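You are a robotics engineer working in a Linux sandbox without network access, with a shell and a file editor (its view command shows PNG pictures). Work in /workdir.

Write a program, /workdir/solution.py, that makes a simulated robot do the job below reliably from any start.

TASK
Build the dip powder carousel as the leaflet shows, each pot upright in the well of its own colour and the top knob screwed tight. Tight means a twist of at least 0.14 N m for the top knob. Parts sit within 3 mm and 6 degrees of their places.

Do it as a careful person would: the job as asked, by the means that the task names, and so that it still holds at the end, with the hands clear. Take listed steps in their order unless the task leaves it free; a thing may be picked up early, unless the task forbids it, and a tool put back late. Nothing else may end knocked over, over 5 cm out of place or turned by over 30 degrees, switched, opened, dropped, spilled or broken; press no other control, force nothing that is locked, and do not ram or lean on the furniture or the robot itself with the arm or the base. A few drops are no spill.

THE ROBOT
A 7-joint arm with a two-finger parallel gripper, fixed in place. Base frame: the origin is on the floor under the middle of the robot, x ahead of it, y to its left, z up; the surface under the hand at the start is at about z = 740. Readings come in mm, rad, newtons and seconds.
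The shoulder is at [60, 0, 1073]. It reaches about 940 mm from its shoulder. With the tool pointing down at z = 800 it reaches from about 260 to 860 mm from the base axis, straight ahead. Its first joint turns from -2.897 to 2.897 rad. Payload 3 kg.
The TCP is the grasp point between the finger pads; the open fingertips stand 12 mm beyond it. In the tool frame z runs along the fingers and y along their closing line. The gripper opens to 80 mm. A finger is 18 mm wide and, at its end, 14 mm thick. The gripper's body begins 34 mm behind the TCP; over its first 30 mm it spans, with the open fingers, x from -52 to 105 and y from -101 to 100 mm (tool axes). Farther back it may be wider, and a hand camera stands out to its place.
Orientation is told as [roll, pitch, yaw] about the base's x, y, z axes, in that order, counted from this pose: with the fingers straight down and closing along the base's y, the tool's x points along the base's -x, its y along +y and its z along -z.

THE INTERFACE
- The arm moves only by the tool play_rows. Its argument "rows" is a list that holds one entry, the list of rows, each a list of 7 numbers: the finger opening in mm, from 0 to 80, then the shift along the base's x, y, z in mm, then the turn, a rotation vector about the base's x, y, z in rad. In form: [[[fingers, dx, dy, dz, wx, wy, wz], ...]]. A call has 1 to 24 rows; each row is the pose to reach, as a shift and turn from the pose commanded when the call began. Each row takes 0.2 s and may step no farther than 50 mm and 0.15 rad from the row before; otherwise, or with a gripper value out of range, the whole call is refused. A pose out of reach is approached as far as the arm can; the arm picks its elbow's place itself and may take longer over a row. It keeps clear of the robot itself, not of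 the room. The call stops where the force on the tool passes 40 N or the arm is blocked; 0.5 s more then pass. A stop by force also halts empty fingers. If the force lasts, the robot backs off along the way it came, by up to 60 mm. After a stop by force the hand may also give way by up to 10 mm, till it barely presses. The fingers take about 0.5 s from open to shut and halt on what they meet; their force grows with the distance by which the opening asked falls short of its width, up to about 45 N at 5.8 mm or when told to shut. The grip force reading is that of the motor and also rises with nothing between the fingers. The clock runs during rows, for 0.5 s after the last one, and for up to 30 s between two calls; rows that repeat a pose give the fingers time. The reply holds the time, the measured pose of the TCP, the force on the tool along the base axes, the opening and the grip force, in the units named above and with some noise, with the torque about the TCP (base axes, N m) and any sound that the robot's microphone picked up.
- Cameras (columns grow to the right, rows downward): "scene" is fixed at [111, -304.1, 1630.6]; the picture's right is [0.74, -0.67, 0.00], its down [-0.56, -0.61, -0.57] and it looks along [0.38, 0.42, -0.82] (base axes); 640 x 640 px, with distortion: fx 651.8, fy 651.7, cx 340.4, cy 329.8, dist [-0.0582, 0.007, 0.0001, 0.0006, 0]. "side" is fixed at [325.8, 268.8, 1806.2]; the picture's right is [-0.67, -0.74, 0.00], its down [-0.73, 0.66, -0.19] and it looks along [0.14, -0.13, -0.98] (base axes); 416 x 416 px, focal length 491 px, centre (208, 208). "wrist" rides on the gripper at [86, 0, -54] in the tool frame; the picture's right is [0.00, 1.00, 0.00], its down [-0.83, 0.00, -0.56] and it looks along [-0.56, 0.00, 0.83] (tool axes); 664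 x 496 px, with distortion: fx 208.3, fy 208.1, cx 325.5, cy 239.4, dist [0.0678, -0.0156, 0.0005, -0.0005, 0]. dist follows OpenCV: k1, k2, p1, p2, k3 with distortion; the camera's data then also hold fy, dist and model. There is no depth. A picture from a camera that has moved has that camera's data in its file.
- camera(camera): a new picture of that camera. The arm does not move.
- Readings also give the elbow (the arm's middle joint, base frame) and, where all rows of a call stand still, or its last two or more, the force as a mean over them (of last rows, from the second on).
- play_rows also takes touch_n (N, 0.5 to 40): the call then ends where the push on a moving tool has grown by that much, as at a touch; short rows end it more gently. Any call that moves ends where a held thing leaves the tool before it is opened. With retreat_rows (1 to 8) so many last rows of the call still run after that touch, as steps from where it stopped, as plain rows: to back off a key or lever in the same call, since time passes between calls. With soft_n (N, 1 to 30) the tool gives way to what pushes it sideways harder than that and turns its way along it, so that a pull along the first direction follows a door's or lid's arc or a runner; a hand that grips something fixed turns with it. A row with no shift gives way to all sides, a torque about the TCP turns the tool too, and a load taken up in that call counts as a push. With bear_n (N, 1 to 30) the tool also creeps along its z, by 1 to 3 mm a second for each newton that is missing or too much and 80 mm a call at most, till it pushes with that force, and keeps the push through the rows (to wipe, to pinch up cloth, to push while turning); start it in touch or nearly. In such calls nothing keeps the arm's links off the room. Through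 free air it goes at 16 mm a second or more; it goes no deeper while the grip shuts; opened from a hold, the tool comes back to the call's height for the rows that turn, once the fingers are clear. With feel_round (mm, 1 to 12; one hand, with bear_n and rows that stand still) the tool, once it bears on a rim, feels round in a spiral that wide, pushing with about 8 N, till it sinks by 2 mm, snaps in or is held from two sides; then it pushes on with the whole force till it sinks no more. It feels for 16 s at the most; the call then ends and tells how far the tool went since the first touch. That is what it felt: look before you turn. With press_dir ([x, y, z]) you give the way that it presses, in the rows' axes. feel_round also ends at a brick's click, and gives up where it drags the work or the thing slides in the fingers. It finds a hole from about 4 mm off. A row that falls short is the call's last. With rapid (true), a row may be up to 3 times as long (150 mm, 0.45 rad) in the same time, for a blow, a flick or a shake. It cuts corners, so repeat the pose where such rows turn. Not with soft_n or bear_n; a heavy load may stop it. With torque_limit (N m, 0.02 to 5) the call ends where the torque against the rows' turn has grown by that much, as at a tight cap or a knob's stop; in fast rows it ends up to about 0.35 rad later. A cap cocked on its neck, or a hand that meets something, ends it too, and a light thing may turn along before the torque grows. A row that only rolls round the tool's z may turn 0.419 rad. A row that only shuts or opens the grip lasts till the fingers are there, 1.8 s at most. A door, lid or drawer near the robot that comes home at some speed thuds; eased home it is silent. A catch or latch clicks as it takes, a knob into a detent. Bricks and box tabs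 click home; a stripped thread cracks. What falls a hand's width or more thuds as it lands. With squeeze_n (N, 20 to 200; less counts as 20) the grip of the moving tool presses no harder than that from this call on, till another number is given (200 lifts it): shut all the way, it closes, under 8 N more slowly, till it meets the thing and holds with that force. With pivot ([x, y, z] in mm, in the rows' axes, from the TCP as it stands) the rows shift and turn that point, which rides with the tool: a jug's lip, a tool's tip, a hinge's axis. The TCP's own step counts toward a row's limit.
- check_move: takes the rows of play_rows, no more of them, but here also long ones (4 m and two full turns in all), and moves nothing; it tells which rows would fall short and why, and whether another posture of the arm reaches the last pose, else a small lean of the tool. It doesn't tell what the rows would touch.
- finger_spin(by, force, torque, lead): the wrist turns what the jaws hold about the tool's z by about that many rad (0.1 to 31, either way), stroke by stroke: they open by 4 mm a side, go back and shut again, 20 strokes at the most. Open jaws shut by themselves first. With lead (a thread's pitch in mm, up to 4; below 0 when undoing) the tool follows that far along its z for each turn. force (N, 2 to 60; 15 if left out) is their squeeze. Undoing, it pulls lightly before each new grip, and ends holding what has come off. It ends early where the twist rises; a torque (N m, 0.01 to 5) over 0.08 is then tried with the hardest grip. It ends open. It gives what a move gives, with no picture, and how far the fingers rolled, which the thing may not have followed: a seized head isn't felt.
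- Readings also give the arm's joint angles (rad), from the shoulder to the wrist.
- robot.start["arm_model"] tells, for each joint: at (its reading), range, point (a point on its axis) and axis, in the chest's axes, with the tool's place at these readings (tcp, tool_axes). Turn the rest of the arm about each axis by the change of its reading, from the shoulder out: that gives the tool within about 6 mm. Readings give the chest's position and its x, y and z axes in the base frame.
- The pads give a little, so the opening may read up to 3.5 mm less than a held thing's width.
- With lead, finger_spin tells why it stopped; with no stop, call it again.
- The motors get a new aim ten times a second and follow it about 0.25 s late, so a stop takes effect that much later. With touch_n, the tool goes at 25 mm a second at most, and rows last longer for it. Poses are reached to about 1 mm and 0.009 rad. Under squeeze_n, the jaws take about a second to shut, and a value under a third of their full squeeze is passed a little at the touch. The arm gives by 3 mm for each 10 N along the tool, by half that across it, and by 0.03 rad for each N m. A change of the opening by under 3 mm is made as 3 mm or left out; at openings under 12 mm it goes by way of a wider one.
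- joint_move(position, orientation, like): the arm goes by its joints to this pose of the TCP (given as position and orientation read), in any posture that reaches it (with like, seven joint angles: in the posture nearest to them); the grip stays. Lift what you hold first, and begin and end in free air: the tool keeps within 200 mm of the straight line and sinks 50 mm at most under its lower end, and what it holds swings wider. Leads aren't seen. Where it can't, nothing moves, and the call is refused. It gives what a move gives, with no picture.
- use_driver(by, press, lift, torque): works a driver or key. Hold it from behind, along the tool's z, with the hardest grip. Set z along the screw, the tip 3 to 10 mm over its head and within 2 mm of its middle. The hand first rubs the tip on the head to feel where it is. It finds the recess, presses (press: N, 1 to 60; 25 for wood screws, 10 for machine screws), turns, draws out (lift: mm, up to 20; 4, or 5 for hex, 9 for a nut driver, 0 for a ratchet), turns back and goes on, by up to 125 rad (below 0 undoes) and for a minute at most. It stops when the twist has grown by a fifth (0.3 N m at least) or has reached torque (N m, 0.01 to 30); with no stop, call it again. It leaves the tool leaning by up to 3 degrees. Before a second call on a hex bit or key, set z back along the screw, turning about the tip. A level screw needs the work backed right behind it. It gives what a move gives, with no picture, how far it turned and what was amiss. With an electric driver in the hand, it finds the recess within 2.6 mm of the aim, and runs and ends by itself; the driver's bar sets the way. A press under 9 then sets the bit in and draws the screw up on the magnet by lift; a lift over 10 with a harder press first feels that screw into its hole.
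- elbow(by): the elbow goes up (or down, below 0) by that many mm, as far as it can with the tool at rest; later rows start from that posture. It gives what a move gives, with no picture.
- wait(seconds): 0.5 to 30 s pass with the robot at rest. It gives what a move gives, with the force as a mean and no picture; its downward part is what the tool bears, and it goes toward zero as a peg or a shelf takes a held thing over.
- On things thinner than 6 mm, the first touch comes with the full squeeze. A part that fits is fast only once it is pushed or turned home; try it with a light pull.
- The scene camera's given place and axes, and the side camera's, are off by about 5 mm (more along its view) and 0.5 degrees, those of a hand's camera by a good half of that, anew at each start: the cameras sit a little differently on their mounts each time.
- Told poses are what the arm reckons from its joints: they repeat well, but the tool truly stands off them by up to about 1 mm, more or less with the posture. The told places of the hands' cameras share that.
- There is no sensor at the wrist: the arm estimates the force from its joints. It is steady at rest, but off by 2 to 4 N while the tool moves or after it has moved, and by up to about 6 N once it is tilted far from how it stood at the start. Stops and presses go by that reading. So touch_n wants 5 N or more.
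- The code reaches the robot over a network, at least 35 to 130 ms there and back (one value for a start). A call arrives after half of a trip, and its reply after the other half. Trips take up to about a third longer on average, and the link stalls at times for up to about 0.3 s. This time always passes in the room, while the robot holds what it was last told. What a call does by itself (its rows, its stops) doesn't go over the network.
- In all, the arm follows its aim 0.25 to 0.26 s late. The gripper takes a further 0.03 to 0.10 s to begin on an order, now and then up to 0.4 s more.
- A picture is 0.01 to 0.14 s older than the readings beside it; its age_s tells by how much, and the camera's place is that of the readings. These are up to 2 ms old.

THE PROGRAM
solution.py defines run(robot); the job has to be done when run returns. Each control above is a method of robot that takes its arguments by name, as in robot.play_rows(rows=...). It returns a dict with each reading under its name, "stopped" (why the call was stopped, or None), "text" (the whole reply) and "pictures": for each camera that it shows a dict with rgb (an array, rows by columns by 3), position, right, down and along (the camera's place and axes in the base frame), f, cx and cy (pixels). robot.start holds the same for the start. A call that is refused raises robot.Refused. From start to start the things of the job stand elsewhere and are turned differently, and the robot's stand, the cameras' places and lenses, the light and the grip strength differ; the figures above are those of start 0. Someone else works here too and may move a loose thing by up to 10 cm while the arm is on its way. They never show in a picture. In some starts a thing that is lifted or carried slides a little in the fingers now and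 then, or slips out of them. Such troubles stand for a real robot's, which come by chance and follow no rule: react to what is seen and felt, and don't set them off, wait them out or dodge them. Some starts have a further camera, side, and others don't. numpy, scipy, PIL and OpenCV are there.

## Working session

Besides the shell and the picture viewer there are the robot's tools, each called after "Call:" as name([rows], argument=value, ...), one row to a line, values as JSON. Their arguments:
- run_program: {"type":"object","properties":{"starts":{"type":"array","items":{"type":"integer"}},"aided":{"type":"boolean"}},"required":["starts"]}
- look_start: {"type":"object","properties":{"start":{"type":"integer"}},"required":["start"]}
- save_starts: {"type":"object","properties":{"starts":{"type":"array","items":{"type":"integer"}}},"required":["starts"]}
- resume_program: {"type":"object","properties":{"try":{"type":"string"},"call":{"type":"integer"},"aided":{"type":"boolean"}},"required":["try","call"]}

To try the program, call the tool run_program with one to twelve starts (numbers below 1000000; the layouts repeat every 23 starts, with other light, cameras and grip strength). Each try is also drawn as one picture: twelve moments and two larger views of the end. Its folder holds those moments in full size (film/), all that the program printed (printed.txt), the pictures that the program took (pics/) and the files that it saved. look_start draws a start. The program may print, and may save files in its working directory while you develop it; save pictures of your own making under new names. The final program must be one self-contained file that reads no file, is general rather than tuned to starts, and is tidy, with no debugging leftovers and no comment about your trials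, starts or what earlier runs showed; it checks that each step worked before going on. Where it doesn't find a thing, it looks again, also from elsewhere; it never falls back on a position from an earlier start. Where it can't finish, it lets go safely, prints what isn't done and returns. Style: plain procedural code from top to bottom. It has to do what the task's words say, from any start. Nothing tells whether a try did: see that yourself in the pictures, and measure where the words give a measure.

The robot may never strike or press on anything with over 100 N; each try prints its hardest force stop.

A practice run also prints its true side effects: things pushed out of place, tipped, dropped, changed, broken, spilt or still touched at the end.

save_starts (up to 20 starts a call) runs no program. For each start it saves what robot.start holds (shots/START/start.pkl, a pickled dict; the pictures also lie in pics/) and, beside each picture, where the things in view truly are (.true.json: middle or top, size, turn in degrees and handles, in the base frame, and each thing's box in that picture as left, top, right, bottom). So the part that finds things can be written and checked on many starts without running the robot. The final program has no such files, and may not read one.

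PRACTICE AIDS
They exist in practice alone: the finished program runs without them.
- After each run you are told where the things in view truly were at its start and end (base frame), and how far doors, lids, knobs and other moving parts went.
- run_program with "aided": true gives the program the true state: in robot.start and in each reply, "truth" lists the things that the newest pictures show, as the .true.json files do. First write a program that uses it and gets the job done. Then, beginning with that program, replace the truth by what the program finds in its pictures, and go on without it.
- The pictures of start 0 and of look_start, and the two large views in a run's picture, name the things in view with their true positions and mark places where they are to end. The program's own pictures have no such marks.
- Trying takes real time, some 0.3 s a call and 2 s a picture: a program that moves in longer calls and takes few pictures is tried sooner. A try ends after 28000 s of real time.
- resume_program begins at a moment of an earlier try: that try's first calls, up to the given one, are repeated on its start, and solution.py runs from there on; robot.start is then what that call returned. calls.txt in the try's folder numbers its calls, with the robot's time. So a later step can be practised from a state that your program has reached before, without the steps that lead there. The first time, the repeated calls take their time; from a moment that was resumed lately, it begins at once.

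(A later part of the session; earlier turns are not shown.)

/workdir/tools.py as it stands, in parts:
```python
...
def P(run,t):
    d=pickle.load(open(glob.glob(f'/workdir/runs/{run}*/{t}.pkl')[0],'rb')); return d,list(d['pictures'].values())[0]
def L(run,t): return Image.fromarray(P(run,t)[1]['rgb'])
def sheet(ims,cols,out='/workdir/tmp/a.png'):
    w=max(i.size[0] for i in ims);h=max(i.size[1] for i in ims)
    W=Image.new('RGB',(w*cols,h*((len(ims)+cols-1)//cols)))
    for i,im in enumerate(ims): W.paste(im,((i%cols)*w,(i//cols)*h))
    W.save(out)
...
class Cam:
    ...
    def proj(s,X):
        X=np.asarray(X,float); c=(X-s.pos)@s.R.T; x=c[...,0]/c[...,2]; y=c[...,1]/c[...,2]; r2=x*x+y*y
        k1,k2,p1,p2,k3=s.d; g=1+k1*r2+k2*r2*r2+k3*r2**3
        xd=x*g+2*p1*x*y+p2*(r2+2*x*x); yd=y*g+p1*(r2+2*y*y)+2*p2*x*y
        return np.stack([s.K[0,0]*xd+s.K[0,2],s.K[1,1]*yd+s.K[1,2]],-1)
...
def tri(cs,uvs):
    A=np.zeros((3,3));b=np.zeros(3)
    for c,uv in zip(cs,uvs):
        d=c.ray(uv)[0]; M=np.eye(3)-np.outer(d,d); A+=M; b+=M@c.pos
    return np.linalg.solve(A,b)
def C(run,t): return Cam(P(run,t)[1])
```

View /workdir/tmp/a.png

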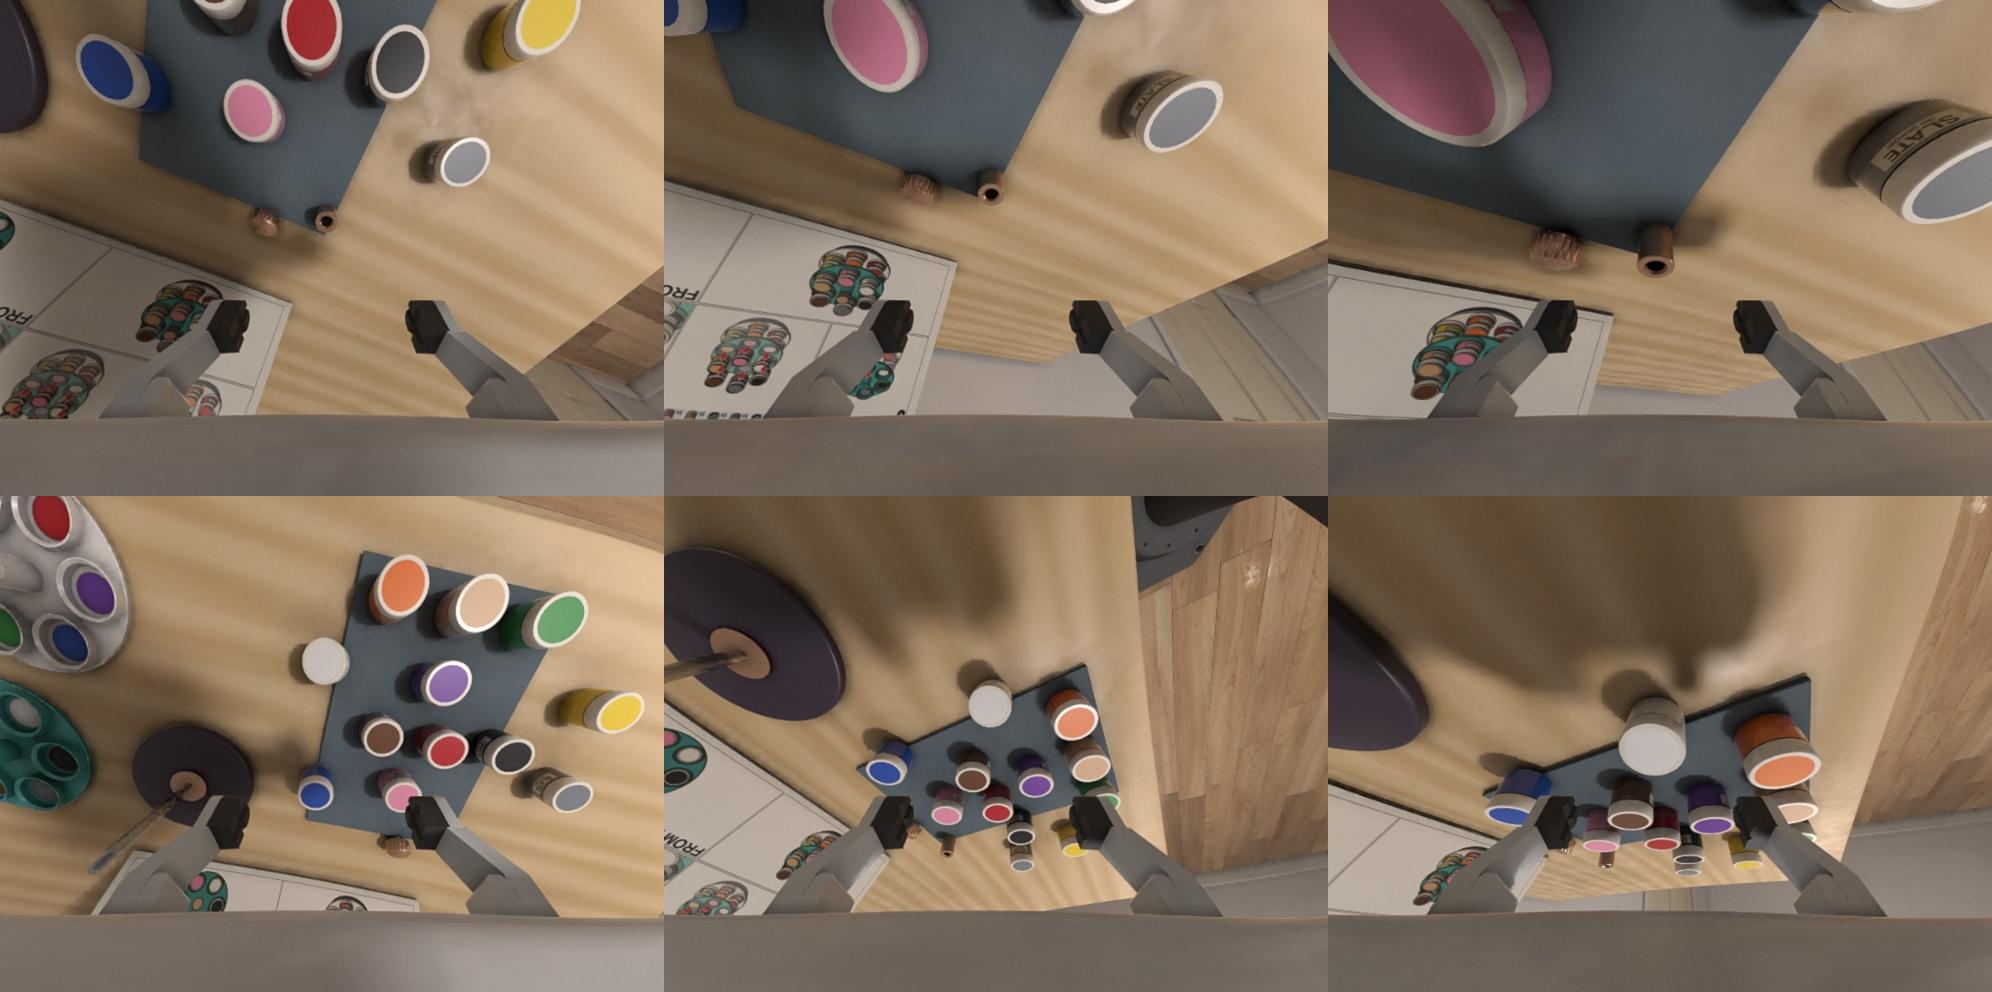

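```bash
cd /workdir && cat > lib2.py <<'EOF'
import numpy as np, pickle
from types import SimpleNamespace
from scipy.spatial.transform import Rotation as Rot
UP=np.array([0,0,1.]); DOWN_TOOL=np.diag([-1.,1.,-1.]); SHOULDER=np.array([60.,0,1073])
arm=SimpleNamespace()
def unit(a): return np.array([np.cos(a),np.sin(a),0.])
def wrap(a): return (a+np.pi)%(2*np.pi)-np.pi
def bearing(p): return np.arctan2(p[1]-SHOULDER[1],p[0]-SHOULDER[0])
def radius(p): return np.hypot(p[1]-SHOULDER[1],p[0]-SHOULDER[0])
def hand(heading,lean=0.): return Rot.from_euler('xyz',[0,-lean,heading])
def note(r):
    arm.reply=r; arm.pos=np.array(r['position'],float); arm.rot=Rot.from_euler('xyz',r['orientation']); return r
def split(pos,rot):
    x,y,z,w=rot.as_quat(); h=2*np.arctan2(z,w)
    return np.r_[bearing(pos),radius(pos),pos[2],wrap(h-bearing(pos)-.8)+.8,(hand(-h)*rot).as_rotvec()[:2]]
def join(s): return np.r_[(SHOULDER+s[1]*unit(s[0]))[:2],s[2]],hand(s[0]+s[3])*Rot.from_rotvec([s[4],s[5],0])
def play(poses,**o):
    while poses:
        part,poses=poses[:24],poses[24:]
        rows=[[float(arm.jaws),*map(float,p-arm.pos),*map(float,(r*arm.rot.inv()).as_rotvec())] for p,r in part]
        r=note(arm.robot.play_rows(rows=[rows],**o))
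        if r['stopped'] or 'out of reach' in r['text']: return False
    return True
def travel(pos,rot,jaws=None,step=42,**o):
    if jaws is not None: arm.jaws=jaws
    a,b=split(arm.pos,arm.rot),split(np.array(pos,float),rot); d=b-a
    n=int(max(np.linalg.norm([d[0]*max(a[1],b[1]),d[1],d[2]])/step,(abs(d[0]+d[3])+np.linalg.norm(d[4:]))/.125))+1
    return play([join(a+d*min(k,n)/n) for k in range(1,n+3)],**o)
def snap(tag,cam='wrist'):
    r=arm.robot.camera(camera=cam); pickle.dump({**arm.reply,**r},open(f'{tag}.pkl','wb')); return r
def init(robot):
    arm.robot=robot; note(robot.start); arm.jaws=80 if robot.start['gripper_width']>75 else 0
def say(tag):
    r=arm.reply; ex=[l for l in r['text'].split('\n') if l.split(':')[0] not in ('clock','position','orientation','contact_force','wrist_torque','gripper_width','grip_force','joint angles','elbow','chest position','chest axes','joints allow a turn about the tool\'s z of')]
    print(tag,arm.pos.round(1),np.round(r['orientation'],3),'F',r['contact_force'],'T',r['wrist_torque'],'w',r['gripper_width'],r['grip_force'],ex)
def jaws(w,**o):
    arm.jaws=w; play([(arm.pos,arm.rot)]*3,**o)
EOF
cat lib2.py > solution.py; cat >> solution.py <<'EOF'
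def run(robot):
    init(robot); T={t['name']:t for t in robot.start['truth']}
    def look(tag):
        r=snap(tag); T.update({t['name']:t for t in r['truth']})
    def xy(n): return np.array([*T[n]['centre'][:2],0.])
    def up(z=930): travel(arm.pos*[1,1,0]+z*UP,arm.rot)
    for n,dz,zr,off in [('white turntable',4,834,0),('spacer sleeve',3,834,2.5),('teal turntable',4,846,2.5)]:
        k=n.split()[0]; p=xy(n); top=T[n]['foot_top_z'][1]; R=hand(bearing(p))
        travel(p+905*UP,R,50); look(k+'_h'); p=xy(n); travel(p+(top+25)*UP,R); travel(p+(top+25)*UP,R); look(k+'_p'); p=xy(n)
        travel(p+(top-dz)*UP,R,step=4,touch_n=8); jaws(0); say('grip'); look(k+'_g'); up(); look(k+'_l')
        f=xy('carousel foot'); a=bearing(f)
        travel(f+930*UP+70*unit(a),hand(a,-.35)); look(k+'_a')
        travel(f+930*UP+110*unit(a+1.3),hand(a+1.3,-.35)); look(k+'_b')
        f=xy('carousel foot')+off*unit(1); R=hand(a); travel(f+930*UP,R); look(k+'_o'); travel(f+898*UP,R); travel(f+898*UP,R); look(k+'_o2')
        if not travel(f+880*UP,R,step=3,touch_n=6):
            say('touch'); play([(arm.pos,arm.rot)]*2,bear_n=6,feel_round=5); say('feel')
        look(k+'_t')
        travel(arm.pos*[1,1,0]+zr*UP,R,step=4,touch_n=7); say('down'); look(k+'_d'); jaws(45); up(); look(k+'_r')
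        print([(t['name'],t['centre'],t['yaw'],t['tilt']) for t in (T[n],T['carousel foot'])])
    p=np.array([598,352,0.]); a=bearing(p)
    travel(p+905*UP,hand(a),55); look('knob_h'); travel(p+800*UP,hand(a)); look('knob_p')
EOF
```

```text
(no output)
```

Call:
run_program(starts=[0], aided=true)

```text
start 0: the program ran to its end; ended at 104 s after 83 calls; force stops 0; side effects: none; picture: runs/011_start0/film.png
truly, at the start (base frame, mm): carousel foot middle [535.0, 54.0, 802.0], turned -79.0 degrees; red powder pot middle [464.0, 275.0, 763.0], turned -90.0 degrees; orange powder pot middle [340.0, 211.0, 763.0], turned -90.0 degrees; yellow powder pot middle [526.0, 339.0, 763.0], turned -90.0 degrees; green powder pot middle [326.0, 430.0, 757.0], turned -1.0 degrees; blue powder pot middle [532.0, 171.0, 762.0], turned -1.0 degrees; purple powder pot middle [402.0, 275.0, 763.0], turned -90.0 degrees; white turntable middle [398.0, -166.0, 756.0], turned -85.0 degrees; white powder pot middle [402.0, 211.0, 763.0], turned -90.0 degrees; pink powder pot middle [526.0, 275.0, 763.0], turned -90.0 degrees; beige powder pot middle [340.0, 275.0, 763.0], turned -90.0 degrees; brown powder pot middle [464.0, 211.0, 763.0], turned -90.0 degrees; grey powder pot middle [518.0, 408.0, 757.0], turned -92.0 degrees; black powder pot middle [426.0, 387.0, 760.0], turned 148.0 degrees; teal turntable middle [585.0, -155.0, 756.0], turned -90.0 degrees; spacer sleeve middle [648.0, 229.0, 754.0], turned 51.0 degrees
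truly, at the end (base frame, mm): carousel foot middle [535.0, 54.0, 802.0], turned -79.0 degrees; red powder pot middle [464.0, 275.0, 763.0], turned -90.0 degrees; orange powder pot middle [340.0, 211.0, 763.0], turned -90.0 degrees; yellow powder pot middle [526.0, 339.0, 763.0], turned -90.0 degrees; green powder pot middle [326.0, 430.0, 757.0], turned -1.0 degrees; blue powder pot middle [532.0, 171.0, 762.0], turned -1.0 degrees; purple powder pot middle [402.0, 275.0, 763.0], turned -90.0 degrees; white turntable middle [389.0, -125.0, 756.0], turned -86.0 degrees; white powder pot middle [402.0, 211.0, 763.0], turned -90.0 degrees; pink powder pot middle [526.0, 275.0, 763.0], turned -90.0 degrees; beige powder pot middle [340.0, 275.0, 763.0], turned -90.0 degrees; brown powder pot middle [464.0, 211.0, 763.0], turned -90.0 degrees; grey powder pot middle [518.0, 408.0, 757.0], turned -92.0 degrees; black powder pot middle [426.0, 387.0, 760.0], turned 148.0 degrees; teal turntable middle [535.0, 54.0, 804.0], turned -67.0 degrees; spacer sleeve middle [535.0, 55.0, 774.0], turned 34.0 degrees
grip [ 396.8 -140.8  784.2] [ 0.005  0.    -0.461] F [-2.2, 0.1, 6.1] T [0.17, 0.12, 0.09] w 0.0 34.7 ['mean force: [-1.37, 0.19, 4.75]']
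down [535.1  54.3 876.2] [-0.005  0.005  0.12 ] F [-0.9, -0.9, -0.2] T [0.14, -0.1, 0.12] w 0.0 34.9 ["stopped in row 3: the force on the tool changed by as much as was asked; the commanded pose now lies on the row's line, as far along as the tool got"]
[('white turntable', [389.0, -125.0, 756.0], -86.0, 0), ('carousel foot', [535.0, 54.0, 802.0], -79.0, 0)]
grip [648.  229.2 765.3] [0.002 0.    0.368] F [0.3, -0.1, 1.9] T [-0.1, 0.2, 0.1] w 21.1 44.9 ['mean force: [0.09, -0.07, 1.81]']
touch [536.4  56.2 886.3] [ 0.    -0.002  0.115] F [0.1, -0.1, 1.6] T [0.04, 0.05, -0.09] w 21.1 45.2 ["stopped in row 6: the force on the tool changed by as much as was asked; the commanded pose now lies on the row's line, as far along as the tool got"]
feel [535.6  54.4 829.6] [0.    0.002 0.115] F [0.2, 0.8, 1.6] T [0.06, 0.05, 0.16] w 21.1 44.8 ['mean force: [-1.04, -0.75, 1.9]', 'the tool went since the first touch: [-0.7, -1.2, -46.3]', 'stopped in row 2: it sank and bears again, or is held from two sides; the commanded pose is now the measured one']
down [535.7  54.2 834.3] [0.    0.002 0.115] F [-0.3, -0.6, 0.3] T [0.13, -0.04, -0.05] w 21.1 44.7 ['mean force: [-0.14, -0.48, 0.4]']
[('spacer sleeve', [535.0, 55.0, 774.0], 34.0, 0), ('carousel foot', [535.0, 54.0, 802.0], -79.0, 0)]
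grip [ 584.4 -155.1  768.7] [ 0.003 -0.004 -0.288] F [-2.1, 0.0, 3.5] T [-0.27, 0.28, -0.01] w 25.0 44.6 ['mean force: [-0.99, -0.54, 1.43]']
down [536.1  55.2 878.8] [-0.005  0.003  0.114] F [-1.3, -1.8, 0.4] T [0.1, 0.04, 0.05] w 25.0 45.2 ["stopped in row 2: the force on the tool changed by as much as was asked; the commanded pose now lies on the row's line, as far along as the tool got"]
[('teal turntable', [535.0, 54.0, 804.0], -67.0, 0), ('carousel foot', [535.0, 54.0, 802.0], -79.0, 0)]
```

```bash
cd /workdir && python -c "
from tools import *
for t in ['white_h','white_p','white_g','white_l']:
    d=P('011_start0',t)[0]; print(t,d['clock'],d['position'],[(x['centre'],x['yaw']) for x in d['truth'] if x['name']=='white turntable'])
sheet([L('011_start0',t) for t in ['teal_p','teal_l','teal_a','teal_b','teal_o2','teal_d']],3)
"
```

```text
white_h 5.4 [397.8, -166.2, 904.4] [([398.0, -166.0, 756.0], -85.0)]
white_p 8.3 [398.5, -165.9, 797.5] [([395.0, -114.0, 756.0], -85.0)]
white_g 12.4 [396.8, -140.8, 784.2] [([389.0, -125.0, 756.0], -86.0)]
white_l 14.4 [397.2, -141.0, 929.3] [([389.0, -125.0, 756.0], -86.0)]
```

View /workdir/tmp/a.png

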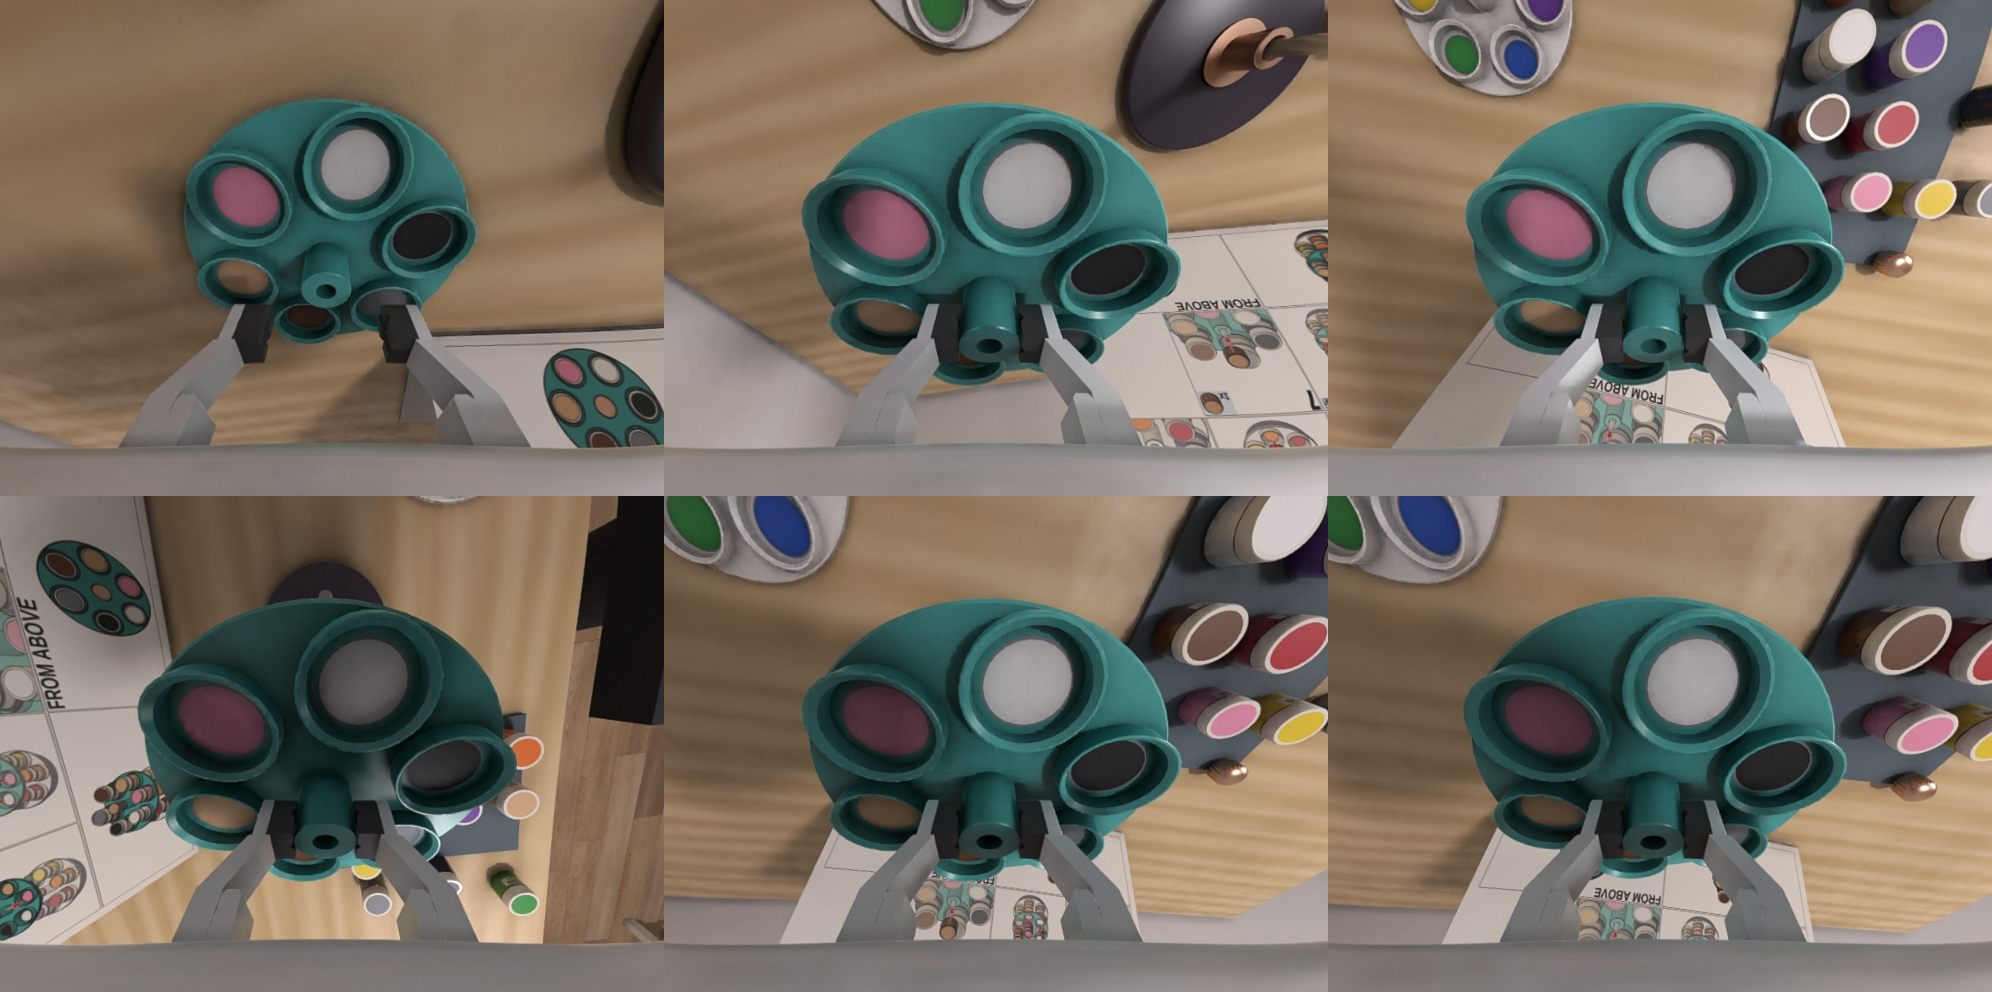

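```bash
cd /workdir && cat lib2.py > solution.py; cat >> solution.py <<'EOF'
def run(robot):
    init(robot); T={t['name']:t for t in robot.start['truth']}
    def look(tag):
        r=snap(tag); T.update({t['name']:t for t in r['truth']})
    def xy(n): return np.array([*T[n]['centre'][:2],0.])
    def up(z=930): travel(arm.pos*[1,1,0]+z*UP,arm.rot)
    for n,dz,zr,off in [('white turntable',4,834,2),('spacer sleeve',3,834,0),('teal turntable',4,840,3)]:
        k=n.split()[0]; p=xy(n); top=T[n]['foot_top_z'][1]; R=hand(bearing(p))
        travel(p+905*UP,R,50); look(k+'_h')
        for i in range(3):
            p=xy(n); travel(p+(top+25)*UP,R); travel(p+(top+25)*UP,R); look(k+'_p')
            if np.linalg.norm(p-xy(n))<2: break
        travel(p+(top-dz)*UP,R,step=4,touch_n=8); jaws(0); look(k+'_g'); up(); look(k+'_l')
        f=xy('carousel foot'); a=bearing(f); R=hand(a)
        travel(f+980*UP+80*unit(a)+170*unit(a-1.57),R); look(k+'_a')
        travel(f+980*UP+120*unit(a)+120*unit(a-1.57),hand(a,-.3)); look(k+'_b')
        f=xy('carousel foot')+off*unit(3); travel(f+930*UP,R); travel(f+898*UP,R); travel(f+898*UP,R); look(k+'_o')
        for i in range(3):
            if travel(arm.pos*[1,1,0]+zr*UP,R,step=4,touch_n=6): break
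            say('touch')
            if arm.pos[2]<855: break
            play([(arm.pos,arm.rot)]*2,bear_n=6,feel_round=5); say('feel')
            if arm.pos[2]<855: break
        look(k+'_d'); jaws(45); up(); look(k+'_r')
        print([(t['name'],t['centre'],t['yaw'],t['tilt']) for t in (T[n],T['carousel foot'])])
    p=np.array([598,352,0.]); a=bearing(p)
    for i,h in enumerate([a,a+1.2,a-1.2]):
        travel(p+905*UP,hand(h),55); look(f'knob_h{i}'); travel(p+850*UP,hand(h)); look(f'knob_m{i}'); travel(p+805*UP,hand(h)); look(f'knob_p{i}');travel(p+905*UP,hand(h))
EOF
```

```text
(no output)
```

Call:
run_program(starts=[0], aided=true)

```text
start 0: the program ran to its end; ended at 116 s after 92 calls; force stops 0; side effects: none; picture: runs/012_start0/film.png
truly, at the start (base frame, mm): carousel foot middle [535.0, 54.0, 802.0], turned -79.0 degrees; red powder pot middle [464.0, 275.0, 763.0], turned -90.0 degrees; orange powder pot middle [340.0, 211.0, 763.0], turned -90.0 degrees; yellow powder pot middle [526.0, 339.0, 763.0], turned -90.0 degrees; green powder pot middle [326.0, 430.0, 757.0], turned -1.0 degrees; blue powder pot middle [532.0, 171.0, 762.0], turned -1.0 degrees; purple powder pot middle [402.0, 275.0, 763.0], turned -90.0 degrees; white turntable middle [398.0, -166.0, 756.0], turned -85.0 degrees; white powder pot middle [402.0, 211.0, 763.0], turned -90.0 degrees; pink powder pot middle [526.0, 275.0, 763.0], turned -90.0 degrees; beige powder pot middle [340.0, 275.0, 763.0], turned -90.0 degrees; brown powder pot middle [464.0, 211.0, 763.0], turned -90.0 degrees; grey powder pot middle [518.0, 408.0, 757.0], turned -92.0 degrees; black powder pot middle [426.0, 387.0, 760.0], turned 148.0 degrees; teal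 turntable middle [585.0, -155.0, 756.0], turned -90.0 degrees; spacer sleeve middle [648.0, 229.0, 754.0], turned 51.0 degrees
truly, at the end (base frame, mm): carousel foot middle [535.0, 54.0, 802.0], turned -79.0 degrees; red powder pot middle [464.0, 275.0, 763.0], turned -90.0 degrees; orange powder pot middle [340.0, 211.0, 763.0], turned -90.0 degrees; yellow powder pot middle [526.0, 339.0, 763.0], turned -90.0 degrees; green powder pot middle [326.0, 430.0, 757.0], turned -1.0 degrees; blue powder pot middle [532.0, 171.0, 762.0], turned -1.0 degrees; purple powder pot middle [402.0, 275.0, 763.0], turned -90.0 degrees; white turntable middle [536.0, 54.0, 776.0], turned -52.0 degrees; white powder pot middle [402.0, 211.0, 763.0], turned -90.0 degrees; pink powder pot middle [526.0, 275.0, 763.0], turned -90.0 degrees; beige powder pot middle [340.0, 275.0, 763.0], turned -90.0 degrees; brown powder pot middle [464.0, 211.0, 763.0], turned -90.0 degrees; grey powder pot middle [518.0, 408.0, 757.0], turned -92.0 degrees; black powder pot middle [426.0, 387.0, 760.0], turned 148.0 degrees; teal turntable middle [535.0, 54.0, 836.0], turned -68.0 degrees; spacer sleeve middle [536.0, 54.0, 806.0], turned 27.0 degrees
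touch [533.9  54.6 878.7] [-0.001  0.     0.115] F [0.5, -0.9, -0.6] T [0.15, 0.04, -0.1] w 25.7 45.1 ["stopped in row 7: the force on the tool changed by as much as was asked; the commanded pose now lies on the row's line, as far along as the tool got"]
feel [534.8  54.2 830. ] [0.    0.016 0.115] F [-0.3, -0.7, 0.2] T [0.21, 0.05, 0.15] w 25.7 44.9 ['mean force: [0.06, -0.61, -0.46]', 'the tool went since the first touch: [0.6, -0.4, -48.3]', 'stopped in row 2: it sank and bears again, or is held from two sides; the commanded pose is now the measured one']
[('white turntable', [536.0, 54.0, 776.0], -52.0, 0), ('carousel foot', [535.0, 54.0, 802.0], -79.0, 0)]
[('spacer sleeve', [536.0, 54.0, 806.0], 27.0, 0), ('carousel foot', [535.0, 54.0, 802.0], -79.0, 0)]
touch [532.8  54.3 890.1] [0.    0.    0.115] F [0.6, -0.4, -0.8] T [0.13, -0.01, 0.01] w 25.0 45.1 ["stopped in row 5: the force on the tool changed by as much as was asked; the commanded pose now lies on the row's line, as far along as the tool got"]
feel [536.2  54.4 848.5] [-0.005  0.047  0.113] F [0.4, 0.8, -0.6] T [0.08, -0.02, 0.07] w 25.0 44.8 ['mean force: [0.94, -0.02, -0.09]', 'the tool went since the first touch: [3.1, -0.1, -41.2]', 'stopped in row 2: it sank and bears again, or is held from two sides; the commanded pose is now the measured one']
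[('teal turntable', [535.0, 54.0, 836.0], -68.0, 0), ('carousel foot', [535.0, 54.0, 802.0], -79.0, 0)]
```

```bash
cd /workdir && tail -2 runs/012_start0/calls.txt | cut -c1-200; python -c "
from tools import *
ims=[]
for t in 'hmp':
  for i in range(3):
    c=C('012_start0',f'knob_{t}{i}'); u,v=c.proj([598,352,750]).astype(int); ims.append(L('012_start0',f'knob_{t}{i}').crop((u-50,v-40,u+50,v+40)).resize((400,320),Image.BICUBIC))
sheet(ims,3)
"
```

```text
91 114.2 s camera
92 115.8 s play_rows
```

View /workdir/tmp/a.png

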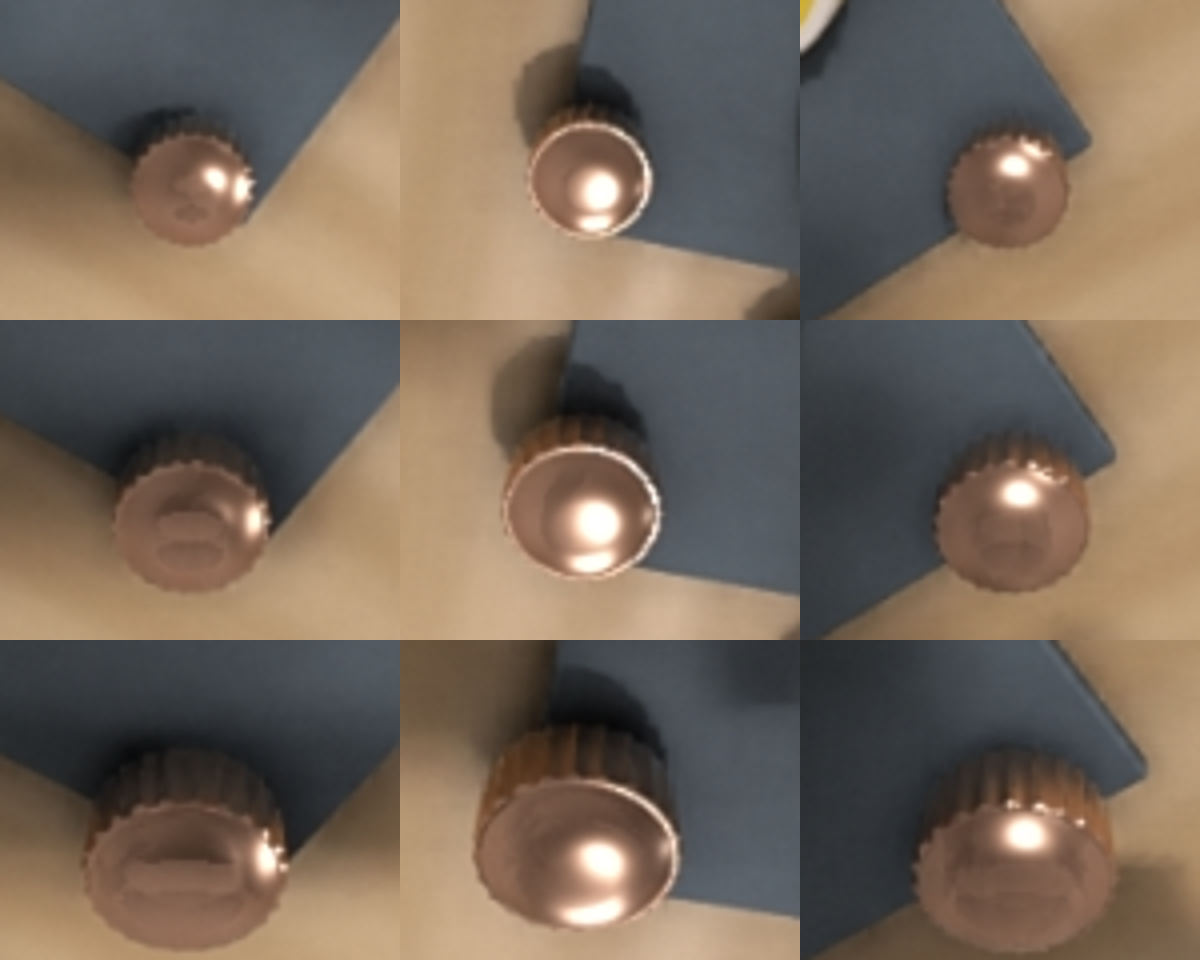

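```bash
cd /workdir && python -c "
from tools import *
cs=[];uv=[]
pts={'h':[(193,183),(590,180),(1009,188)],'m':[(192,526),(582,511),(1013,527)],'p':[(186,872),(578,853),(1016,876)]}
for j,t in enumerate('hmp'):
  for i in range(3):
    c=C('012_start0',f'knob_{t}{i}'); u,v=c.proj([598,352,750]).astype(int); x,y=pts[t][i]; cs.append(c); uv.append([u-50+(x-400*i)/4-.5,v-40+(y-320*j)/4-.5])
X=tri(cs,uv); print(X); print([ (c.proj(X)-u).round(1) for c,u in zip(cs,uv)]); print(206/4*((X-cs[6].pos)@cs[6].R[2])/208)
"
cat lib2.py > solution.py; cat >> solution.py <<'EOF'
def run(robot):
    init(robot); arm.jaws=55
    def up(z=930): travel(arm.pos*[1,1,0]+z*UP,arm.rot)
    p=np.array([597,353,0.]); a=bearing(p)
    for i,h in enumerate([a-.5,a+1.07]):
        if i: travel(p+790*UP,arm.rot)
        travel(p+790*UP,hand(h),50); travel(p+790*UP,hand(h)); travel(p+760*UP,hand(h),step=4,touch_n=6); say('at'); jaws(0,squeeze_n=20); say('grip'); snap(f'kg{i}')
        if not i: jaws(50)
    jaws(0,squeeze_n=200); say('hard'); up(); snap('kl')
    f=np.array([535.3,54.2,0]); R=hand(bearing(f))
    travel(f+930*UP,R); travel(f+890*UP,R); travel(f+890*UP,R); snap('ko')
    travel(f+860*UP,R,step=2,touch_n=6); say('touch'); snap('kt')
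    for i in range(3):
        note(robot.finger_spin(by=6.3,force=15,torque=.2,lead=1.25)); say('spin'); snap(f'ks{i}')
EOF
```

```text
[601.61897843 351.63343557 762.35669674]
[array([0.2, 2.1]), array([0.5, 0.2]), array([0.2, 1.7]), array([0.2, 0. ]), array([1. , 0.1]), array([0. , 0.2]), array([ 0.5, -1.2]), array([ 0.9, -1.5]), array([-0.3, -1.4])]
32.369004757718535
```

Call:
resume_program(try="012_start0", call=92, aided=true)

```text
start 0: the program ran to its end; ended at 237 s after 27 calls; force stops 0; side effects: none; picture: runs/013_start0/film.png
truly, at the start (base frame, mm): carousel foot middle [535.0, 54.0, 802.0], turned -79.0 degrees; red powder pot middle [464.0, 275.0, 763.0], turned -90.0 degrees; orange powder pot middle [340.0, 211.0, 763.0], turned -90.0 degrees; yellow powder pot middle [526.0, 339.0, 763.0], turned -90.0 degrees; green powder pot middle [326.0, 430.0, 757.0], turned -1.0 degrees; blue powder pot middle [532.0, 171.0, 762.0], turned -1.0 degrees; purple powder pot middle [402.0, 275.0, 763.0], turned -90.0 degrees; white turntable middle [398.0, -166.0, 756.0], turned -85.0 degrees; white powder pot middle [402.0, 211.0, 763.0], turned -90.0 degrees; pink powder pot middle [526.0, 275.0, 763.0], turned -90.0 degrees; beige powder pot middle [340.0, 275.0, 763.0], turned -90.0 degrees; brown powder pot middle [464.0, 211.0, 763.0], turned -90.0 degrees; grey powder pot middle [518.0, 408.0, 757.0], turned -92.0 degrees; black powder pot middle [426.0, 387.0, 760.0], turned 148.0 degrees; teal turntable middle [585.0, -155.0, 756.0], turned -90.0 degrees; spacer sleeve middle [648.0, 229.0, 754.0], turned 51.0 degrees
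truly, at the end (base frame, mm): carousel foot middle [536.0, 54.0, 802.0], turned -79.0 degrees; red powder pot middle [464.0, 275.0, 763.0], turned -90.0 degrees; orange powder pot middle [340.0, 211.0, 763.0], turned -90.0 degrees; yellow powder pot middle [526.0, 339.0, 763.0], turned -90.0 degrees; green powder pot middle [326.0, 430.0, 757.0], turned -1.0 degrees; blue powder pot middle [532.0, 171.0, 762.0], turned -1.0 degrees; purple powder pot middle [402.0, 275.0, 763.0], turned -90.0 degrees; white turntable middle [536.0, 54.0, 776.0], turned -52.0 degrees; white powder pot middle [402.0, 211.0, 763.0], turned -90.0 degrees; pink powder pot middle [526.0, 275.0, 763.0], turned -90.0 degrees; beige powder pot middle [340.0, 275.0, 763.0], turned -90.0 degrees; brown powder pot middle [464.0, 211.0, 763.0], turned -90.0 degrees; grey powder pot middle [518.0, 408.0, 757.0], turned -92.0 degrees; black powder pot middle [426.0, 387.0, 760.0], turned 148.0 degrees; teal turntable middle [536.0, 54.0, 836.0], turned -68.0 degrees; spacer sleeve middle [536.0, 54.0, 806.0], turned 28.0 degrees
at [597.  353.8 759.7] [0.002 0.    0.086] F [-2.5, -0.9, 0.8] T [0.16, -0.25, 0.05] w 49.9 0.0 ['mean force: [-2.14, -1.24, 0.92]']
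grip [596.9 353.9 759.7] [0.002 0.    0.086] F [-2.5, -1.0, 1.0] T [0.18, -0.24, 0.05] w 29.0 17.8 ['mean force: [-2.44, -1.09, 0.84]']
at [596.4 352.9 760.6] [-0.003 -0.004  1.658] F [0.0, -0.3, -0.2] T [0.09, 0.03, 0.06] w 49.9 0.0 ['mean force: [-0.04, -0.38, -0.3]']
grip [596.4 352.9 760.6] [-0.003 -0.004  1.658] F [-0.1, -0.2, -0.2] T [0.09, 0.04, 0.06] w 28.8 19.1 ['mean force: [-0.06, -0.34, -0.25]']
hard [596.4 352.9 760.6] [-0.003 -0.004  1.658] F [-0.1, -0.4, -0.3] T [0.1, 0.03, 0.07] w 28.6 43.8 ['mean force: [-0.09, -0.37, -0.27]']
touch [535.1  54.2 875.4] [ 0.    -0.002  0.108] F [-1.1, -1.1, 0.5] T [0.19, 0.08, 0.17] w 28.6 43.2 ["stopped in row 9: the force on the tool changed by as much as was asked; the commanded pose now lies on the row's line, as far along as the tool got"]
spin [535.9  54.4 874.5] [-0.005  0.005  0.094] F [-0.7, -0.9, 0.5] T [0.21, -0.01, 0.08] w 44.6 0.0 ['mean force: [-0.67, -0.96, 0.43]', 'fingers rolled: 6.301', 'strokes: 4']
spin [536.1  54.4 874. ] [-0.012  0.007  0.073] F [-0.1, 0.5, -0.6] T [0.1, 0.04, 0.04] w 44.9 0.1 ['mean force: [-0.24, 0.54, -0.54]', 'fingers rolled: 6.301', 'strokes: 4']
spin [535.5  54.4 874.1] [-0.017  0.002  0.047] F [0.9, -0.9, -0.7] T [0.21, 0.07, -0.01] w 44.9 0.0 ['mean force: [0.91, -1.15, -0.79]', 'fingers rolled: 6.301', 'strokes: 4']
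```

```bash
cd /workdir && tail -3 runs/013_start0/calls.txt | cut -c1-200; python -c "
from tools import *
ims=[L('013_start0',t).crop((205,230,445,430)).resize((480,400),Image.BICUBIC) for t in ['kg0','kg1','kl','ko','kt','ks0','ks1','ks2']]
sheet(ims,4)
"
```

```text
117 207.0 s camera
118 236.9 s finger_spin
119 237.0 s camera
```

View /workdir/tmp/a.png

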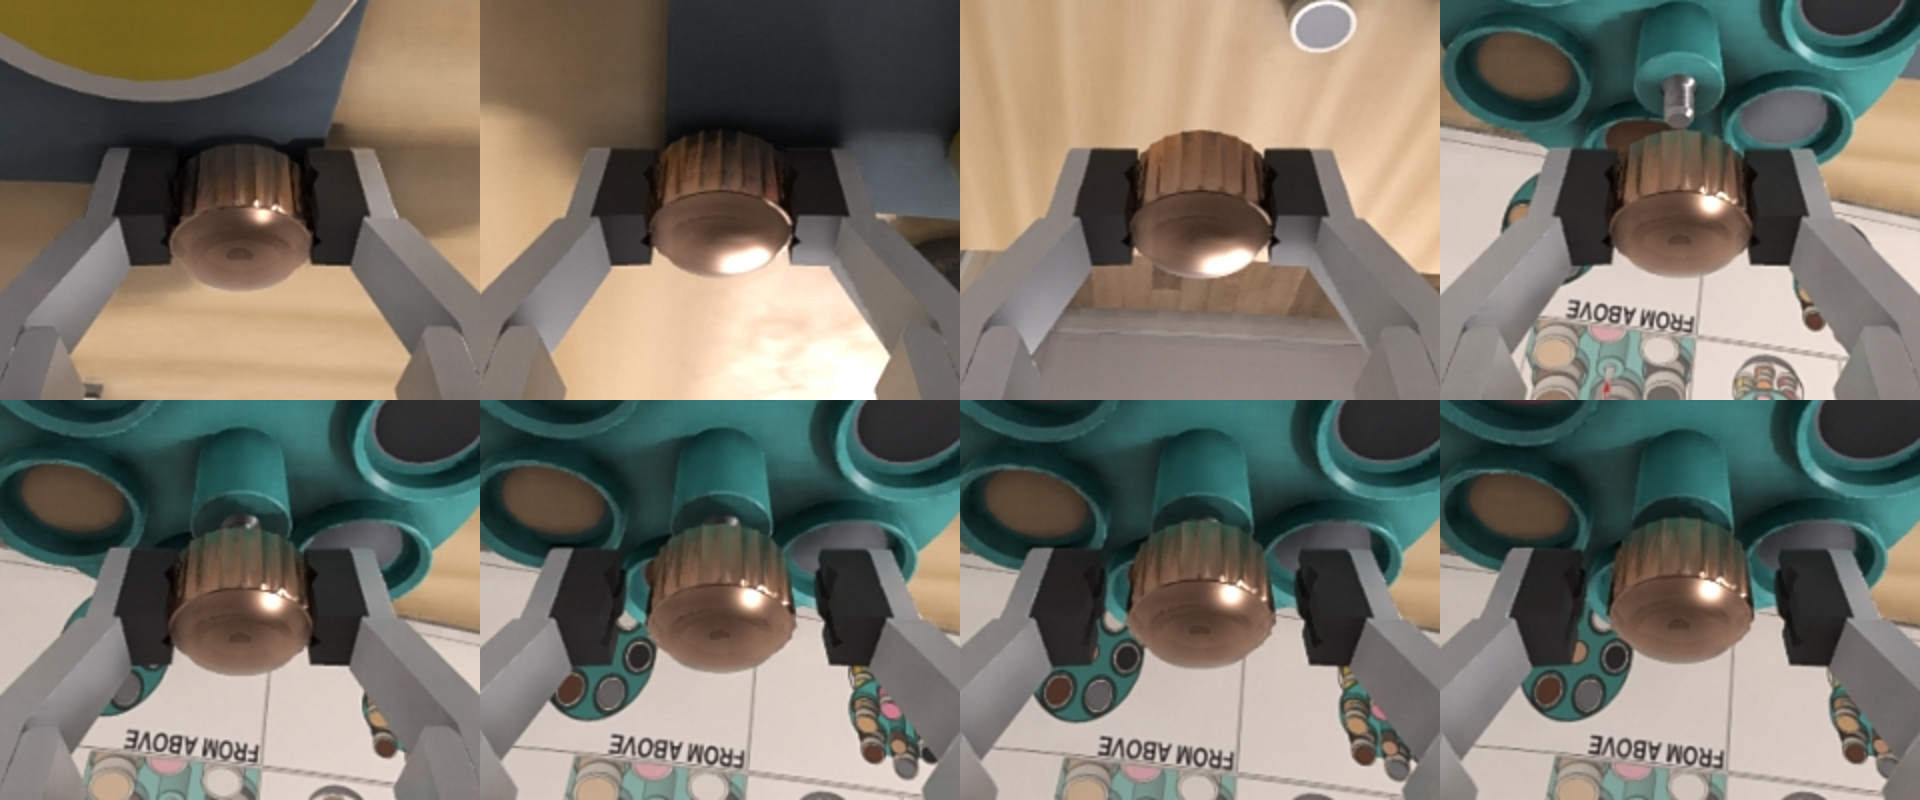

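```bash
cd /workdir && cat lib2.py > solution.py; cat >> solution.py <<'EOF'
def run(robot):
    init(robot); arm.jaws=45; print(list(robot.start.keys())) if 0 else 0
    f=np.array([535.6,54.3,0]); R=hand(bearing(f))
    travel(f+868*UP,R,step=3); travel(f+868*UP,R); say('at')
    for i in range(3):
        r=note(robot.finger_spin(by=19,force=15,torque=.2,lead=1.25)); say('spin'); t=snap(f'ks{i}')['truth']; print(r['clock'],r['stopped'],[(x['name'][:5],x['yaw']) for x in t if 'pot' not in x['name']])
    print([k for k in r])
    travel(arm.pos+[0,0,60],R); snap('end')
EOF
sed -i 's/def init(robot):/def init(robot):\n    if "position" not in robot.start: robot.start.update(robot.wait(seconds=.5))/' solution.py
```

```text
(no output)
```

Call:
resume_program(try="013_start0", call=118, aided=true)

```text
start 0: the program ran to its end; ended at 343 s after 10 calls; force stops 0; side effects: none; picture: runs/014_start0/film.png
truly, at the start (base frame, mm): carousel foot middle [535.0, 54.0, 802.0], turned -79.0 degrees; red powder pot middle [464.0, 275.0, 763.0], turned -90.0 degrees; orange powder pot middle [340.0, 211.0, 763.0], turned -90.0 degrees; yellow powder pot middle [526.0, 339.0, 763.0], turned -90.0 degrees; green powder pot middle [326.0, 430.0, 757.0], turned -1.0 degrees; blue powder pot middle [532.0, 171.0, 762.0], turned -1.0 degrees; purple powder pot middle [402.0, 275.0, 763.0], turned -90.0 degrees; white turntable middle [398.0, -166.0, 756.0], turned -85.0 degrees; white powder pot middle [402.0, 211.0, 763.0], turned -90.0 degrees; pink powder pot middle [526.0, 275.0, 763.0], turned -90.0 degrees; beige powder pot middle [340.0, 275.0, 763.0], turned -90.0 degrees; brown powder pot middle [464.0, 211.0, 763.0], turned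 -90.0 degrees; grey powder pot middle [518.0, 408.0, 757.0], turned -92.0 degrees; black powder pot middle [426.0, 387.0, 760.0], turned 148.0 degrees; teal turntable middle [585.0, -155.0, 756.0], turned -90.0 degrees; spacer sleeve middle [648.0, 229.0, 754.0], turned 51.0 degrees
truly, at the end (base frame, mm): red powder pot middle [464.0, 275.0, 763.0], turned -90.0 degrees; orange powder pot middle [340.0, 211.0, 763.0], turned -90.0 degrees; yellow powder pot middle [526.0, 339.0, 763.0], turned -90.0 degrees; green powder pot middle [326.0, 430.0, 757.0], turned -1.0 degrees; blue powder pot middle [532.0, 171.0, 762.0], turned -1.0 degrees; purple powder pot middle [402.0, 275.0, 763.0], turned -90.0 degrees; white turntable middle [536.0, 54.0, 776.0], turned -52.0 degrees; white powder pot middle [402.0, 211.0, 763.0], turned -90.0 degrees; pink powder pot middle [526.0, 275.0, 763.0], turned -90.0 degrees; beige powder pot middle [340.0, 275.0, 763.0], turned -90.0 degrees; brown powder pot middle [464.0, 211.0, 763.0], turned -90.0 degrees; grey powder pot middle [518.0, 408.0, 757.0], turned -92.0 degrees; black powder pot middle [426.0, 387.0, 760.0], turned 148.0 degrees; teal turntable middle [536.0, 54.0, 836.0], turned -68.0 degrees; top knob middle [535.0, 54.0, 864.0], turned 82.0 degrees; leaflet middle [816.0, 84.0, 873.0], turned -100.0 degrees
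at [535.3  54.4 867.9] [-0.005  0.002  0.114] F [0.6, -0.1, 0.2] T [0.08, 0.09, 0.14] w 44.9 0.2 ['mean force: [0.7, 0.06, 0.08]']
spin [535.5  54.  865. ] [-0.003  0.007 -2.334] F [0.0, -0.3, -1.3] T [0.19, 0.15, 0.0] w 46.1 0.1 ['mean force: [-0.16, 0.19, -1.52]', 'fingers rolled: 18.151', 'strokes: 7']
306.8 None [('carou', -80.0), ('white', -52.0), ('teal ', -68.0), ('top k', 121.0)]
spin [535.3  54.  864.7] [0.    0.    0.206] F [-0.7, 0.2, -0.1] T [0.06, -0.07, -0.02] w 45.1 0.0 ['mean force: [-0.79, 0.11, 0.02]', 'fingers rolled: 0.367', 'strokes: 2', 'stopped: the twist at the wrist rose to the torque asked for']
329.0 the twist at the wrist rose to the torque asked for [('carou', -80.0), ('white', -52.0), ('teal ', -68.0), ('top k', 87.0)]
spin [535.4  54.1 864.7] [0.   0.   0.14] F [1.4, 0.5, -0.2] T [-0.01, 0.25, -0.07] w 45.1 0.0 ['mean force: [1.47, 0.86, 0.04]', 'fingers rolled: 0.017', 'strokes: 2', 'stopped: the twist at the wrist rose to the torque asked for']
341.5 the twist at the wrist rose to the torque asked for [('carou', -80.0), ('white', -52.0), ('teal ', -68.0), ('top k', 82.0)]
['stopped', 'text', 'clock', 'position', 'orientation', 'contact_force', 'mean force', 'wrist_torque', 'gripper_width', 'grip_force', 'joint angles', 'elbow', 'chest position', 'chest axes', 'fingers rolled', 'strokes', 'truth', 'pictures']
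```

```bash
cd /workdir && python -c "
from tools import *
for t in ['ks0','ks1','ks2','end']:
    d=P('014_start0',t)[0]; print(t,len(d['truth']),[x for x in d['truth'] if x['name'] in('top knob','leaflet')][:1 if t!='end' else 2])
sheet([L('012_start0',t) for t in ['white_a','white_b','white_r','spacer_a','spacer_o','spacer_r']],3)
"
```

```text
ks0 16 [{'name': 'top knob', 'centre': [535.0, 54.0, 864.0], 'size': [30.0, 30.0, 22.0], 'yaw': 121.0, 'tilt': 0, 'foot_top_z': [853.0, 876.0]}]
ks1 16 [{'name': 'top knob', 'centre': [535.0, 54.0, 864.0], 'size': [30.0, 30.0, 22.0], 'yaw': 87.0, 'tilt': 0, 'foot_top_z': [853.0, 876.0]}]
ks2 16 [{'name': 'top knob', 'centre': [535.0, 54.0, 864.0], 'size': [30.0, 30.0, 22.0], 'yaw': 82.0, 'tilt': 0, 'foot_top_z': [853.0, 876.0]}]
end 16 [{'name': 'top knob', 'centre': [535.0, 54.0, 864.0], 'size': [30.0, 30.0, 22.0], 'yaw': 82.0, 'tilt': 0, 'foot_top_z': [853.0, 876.0]}]
```

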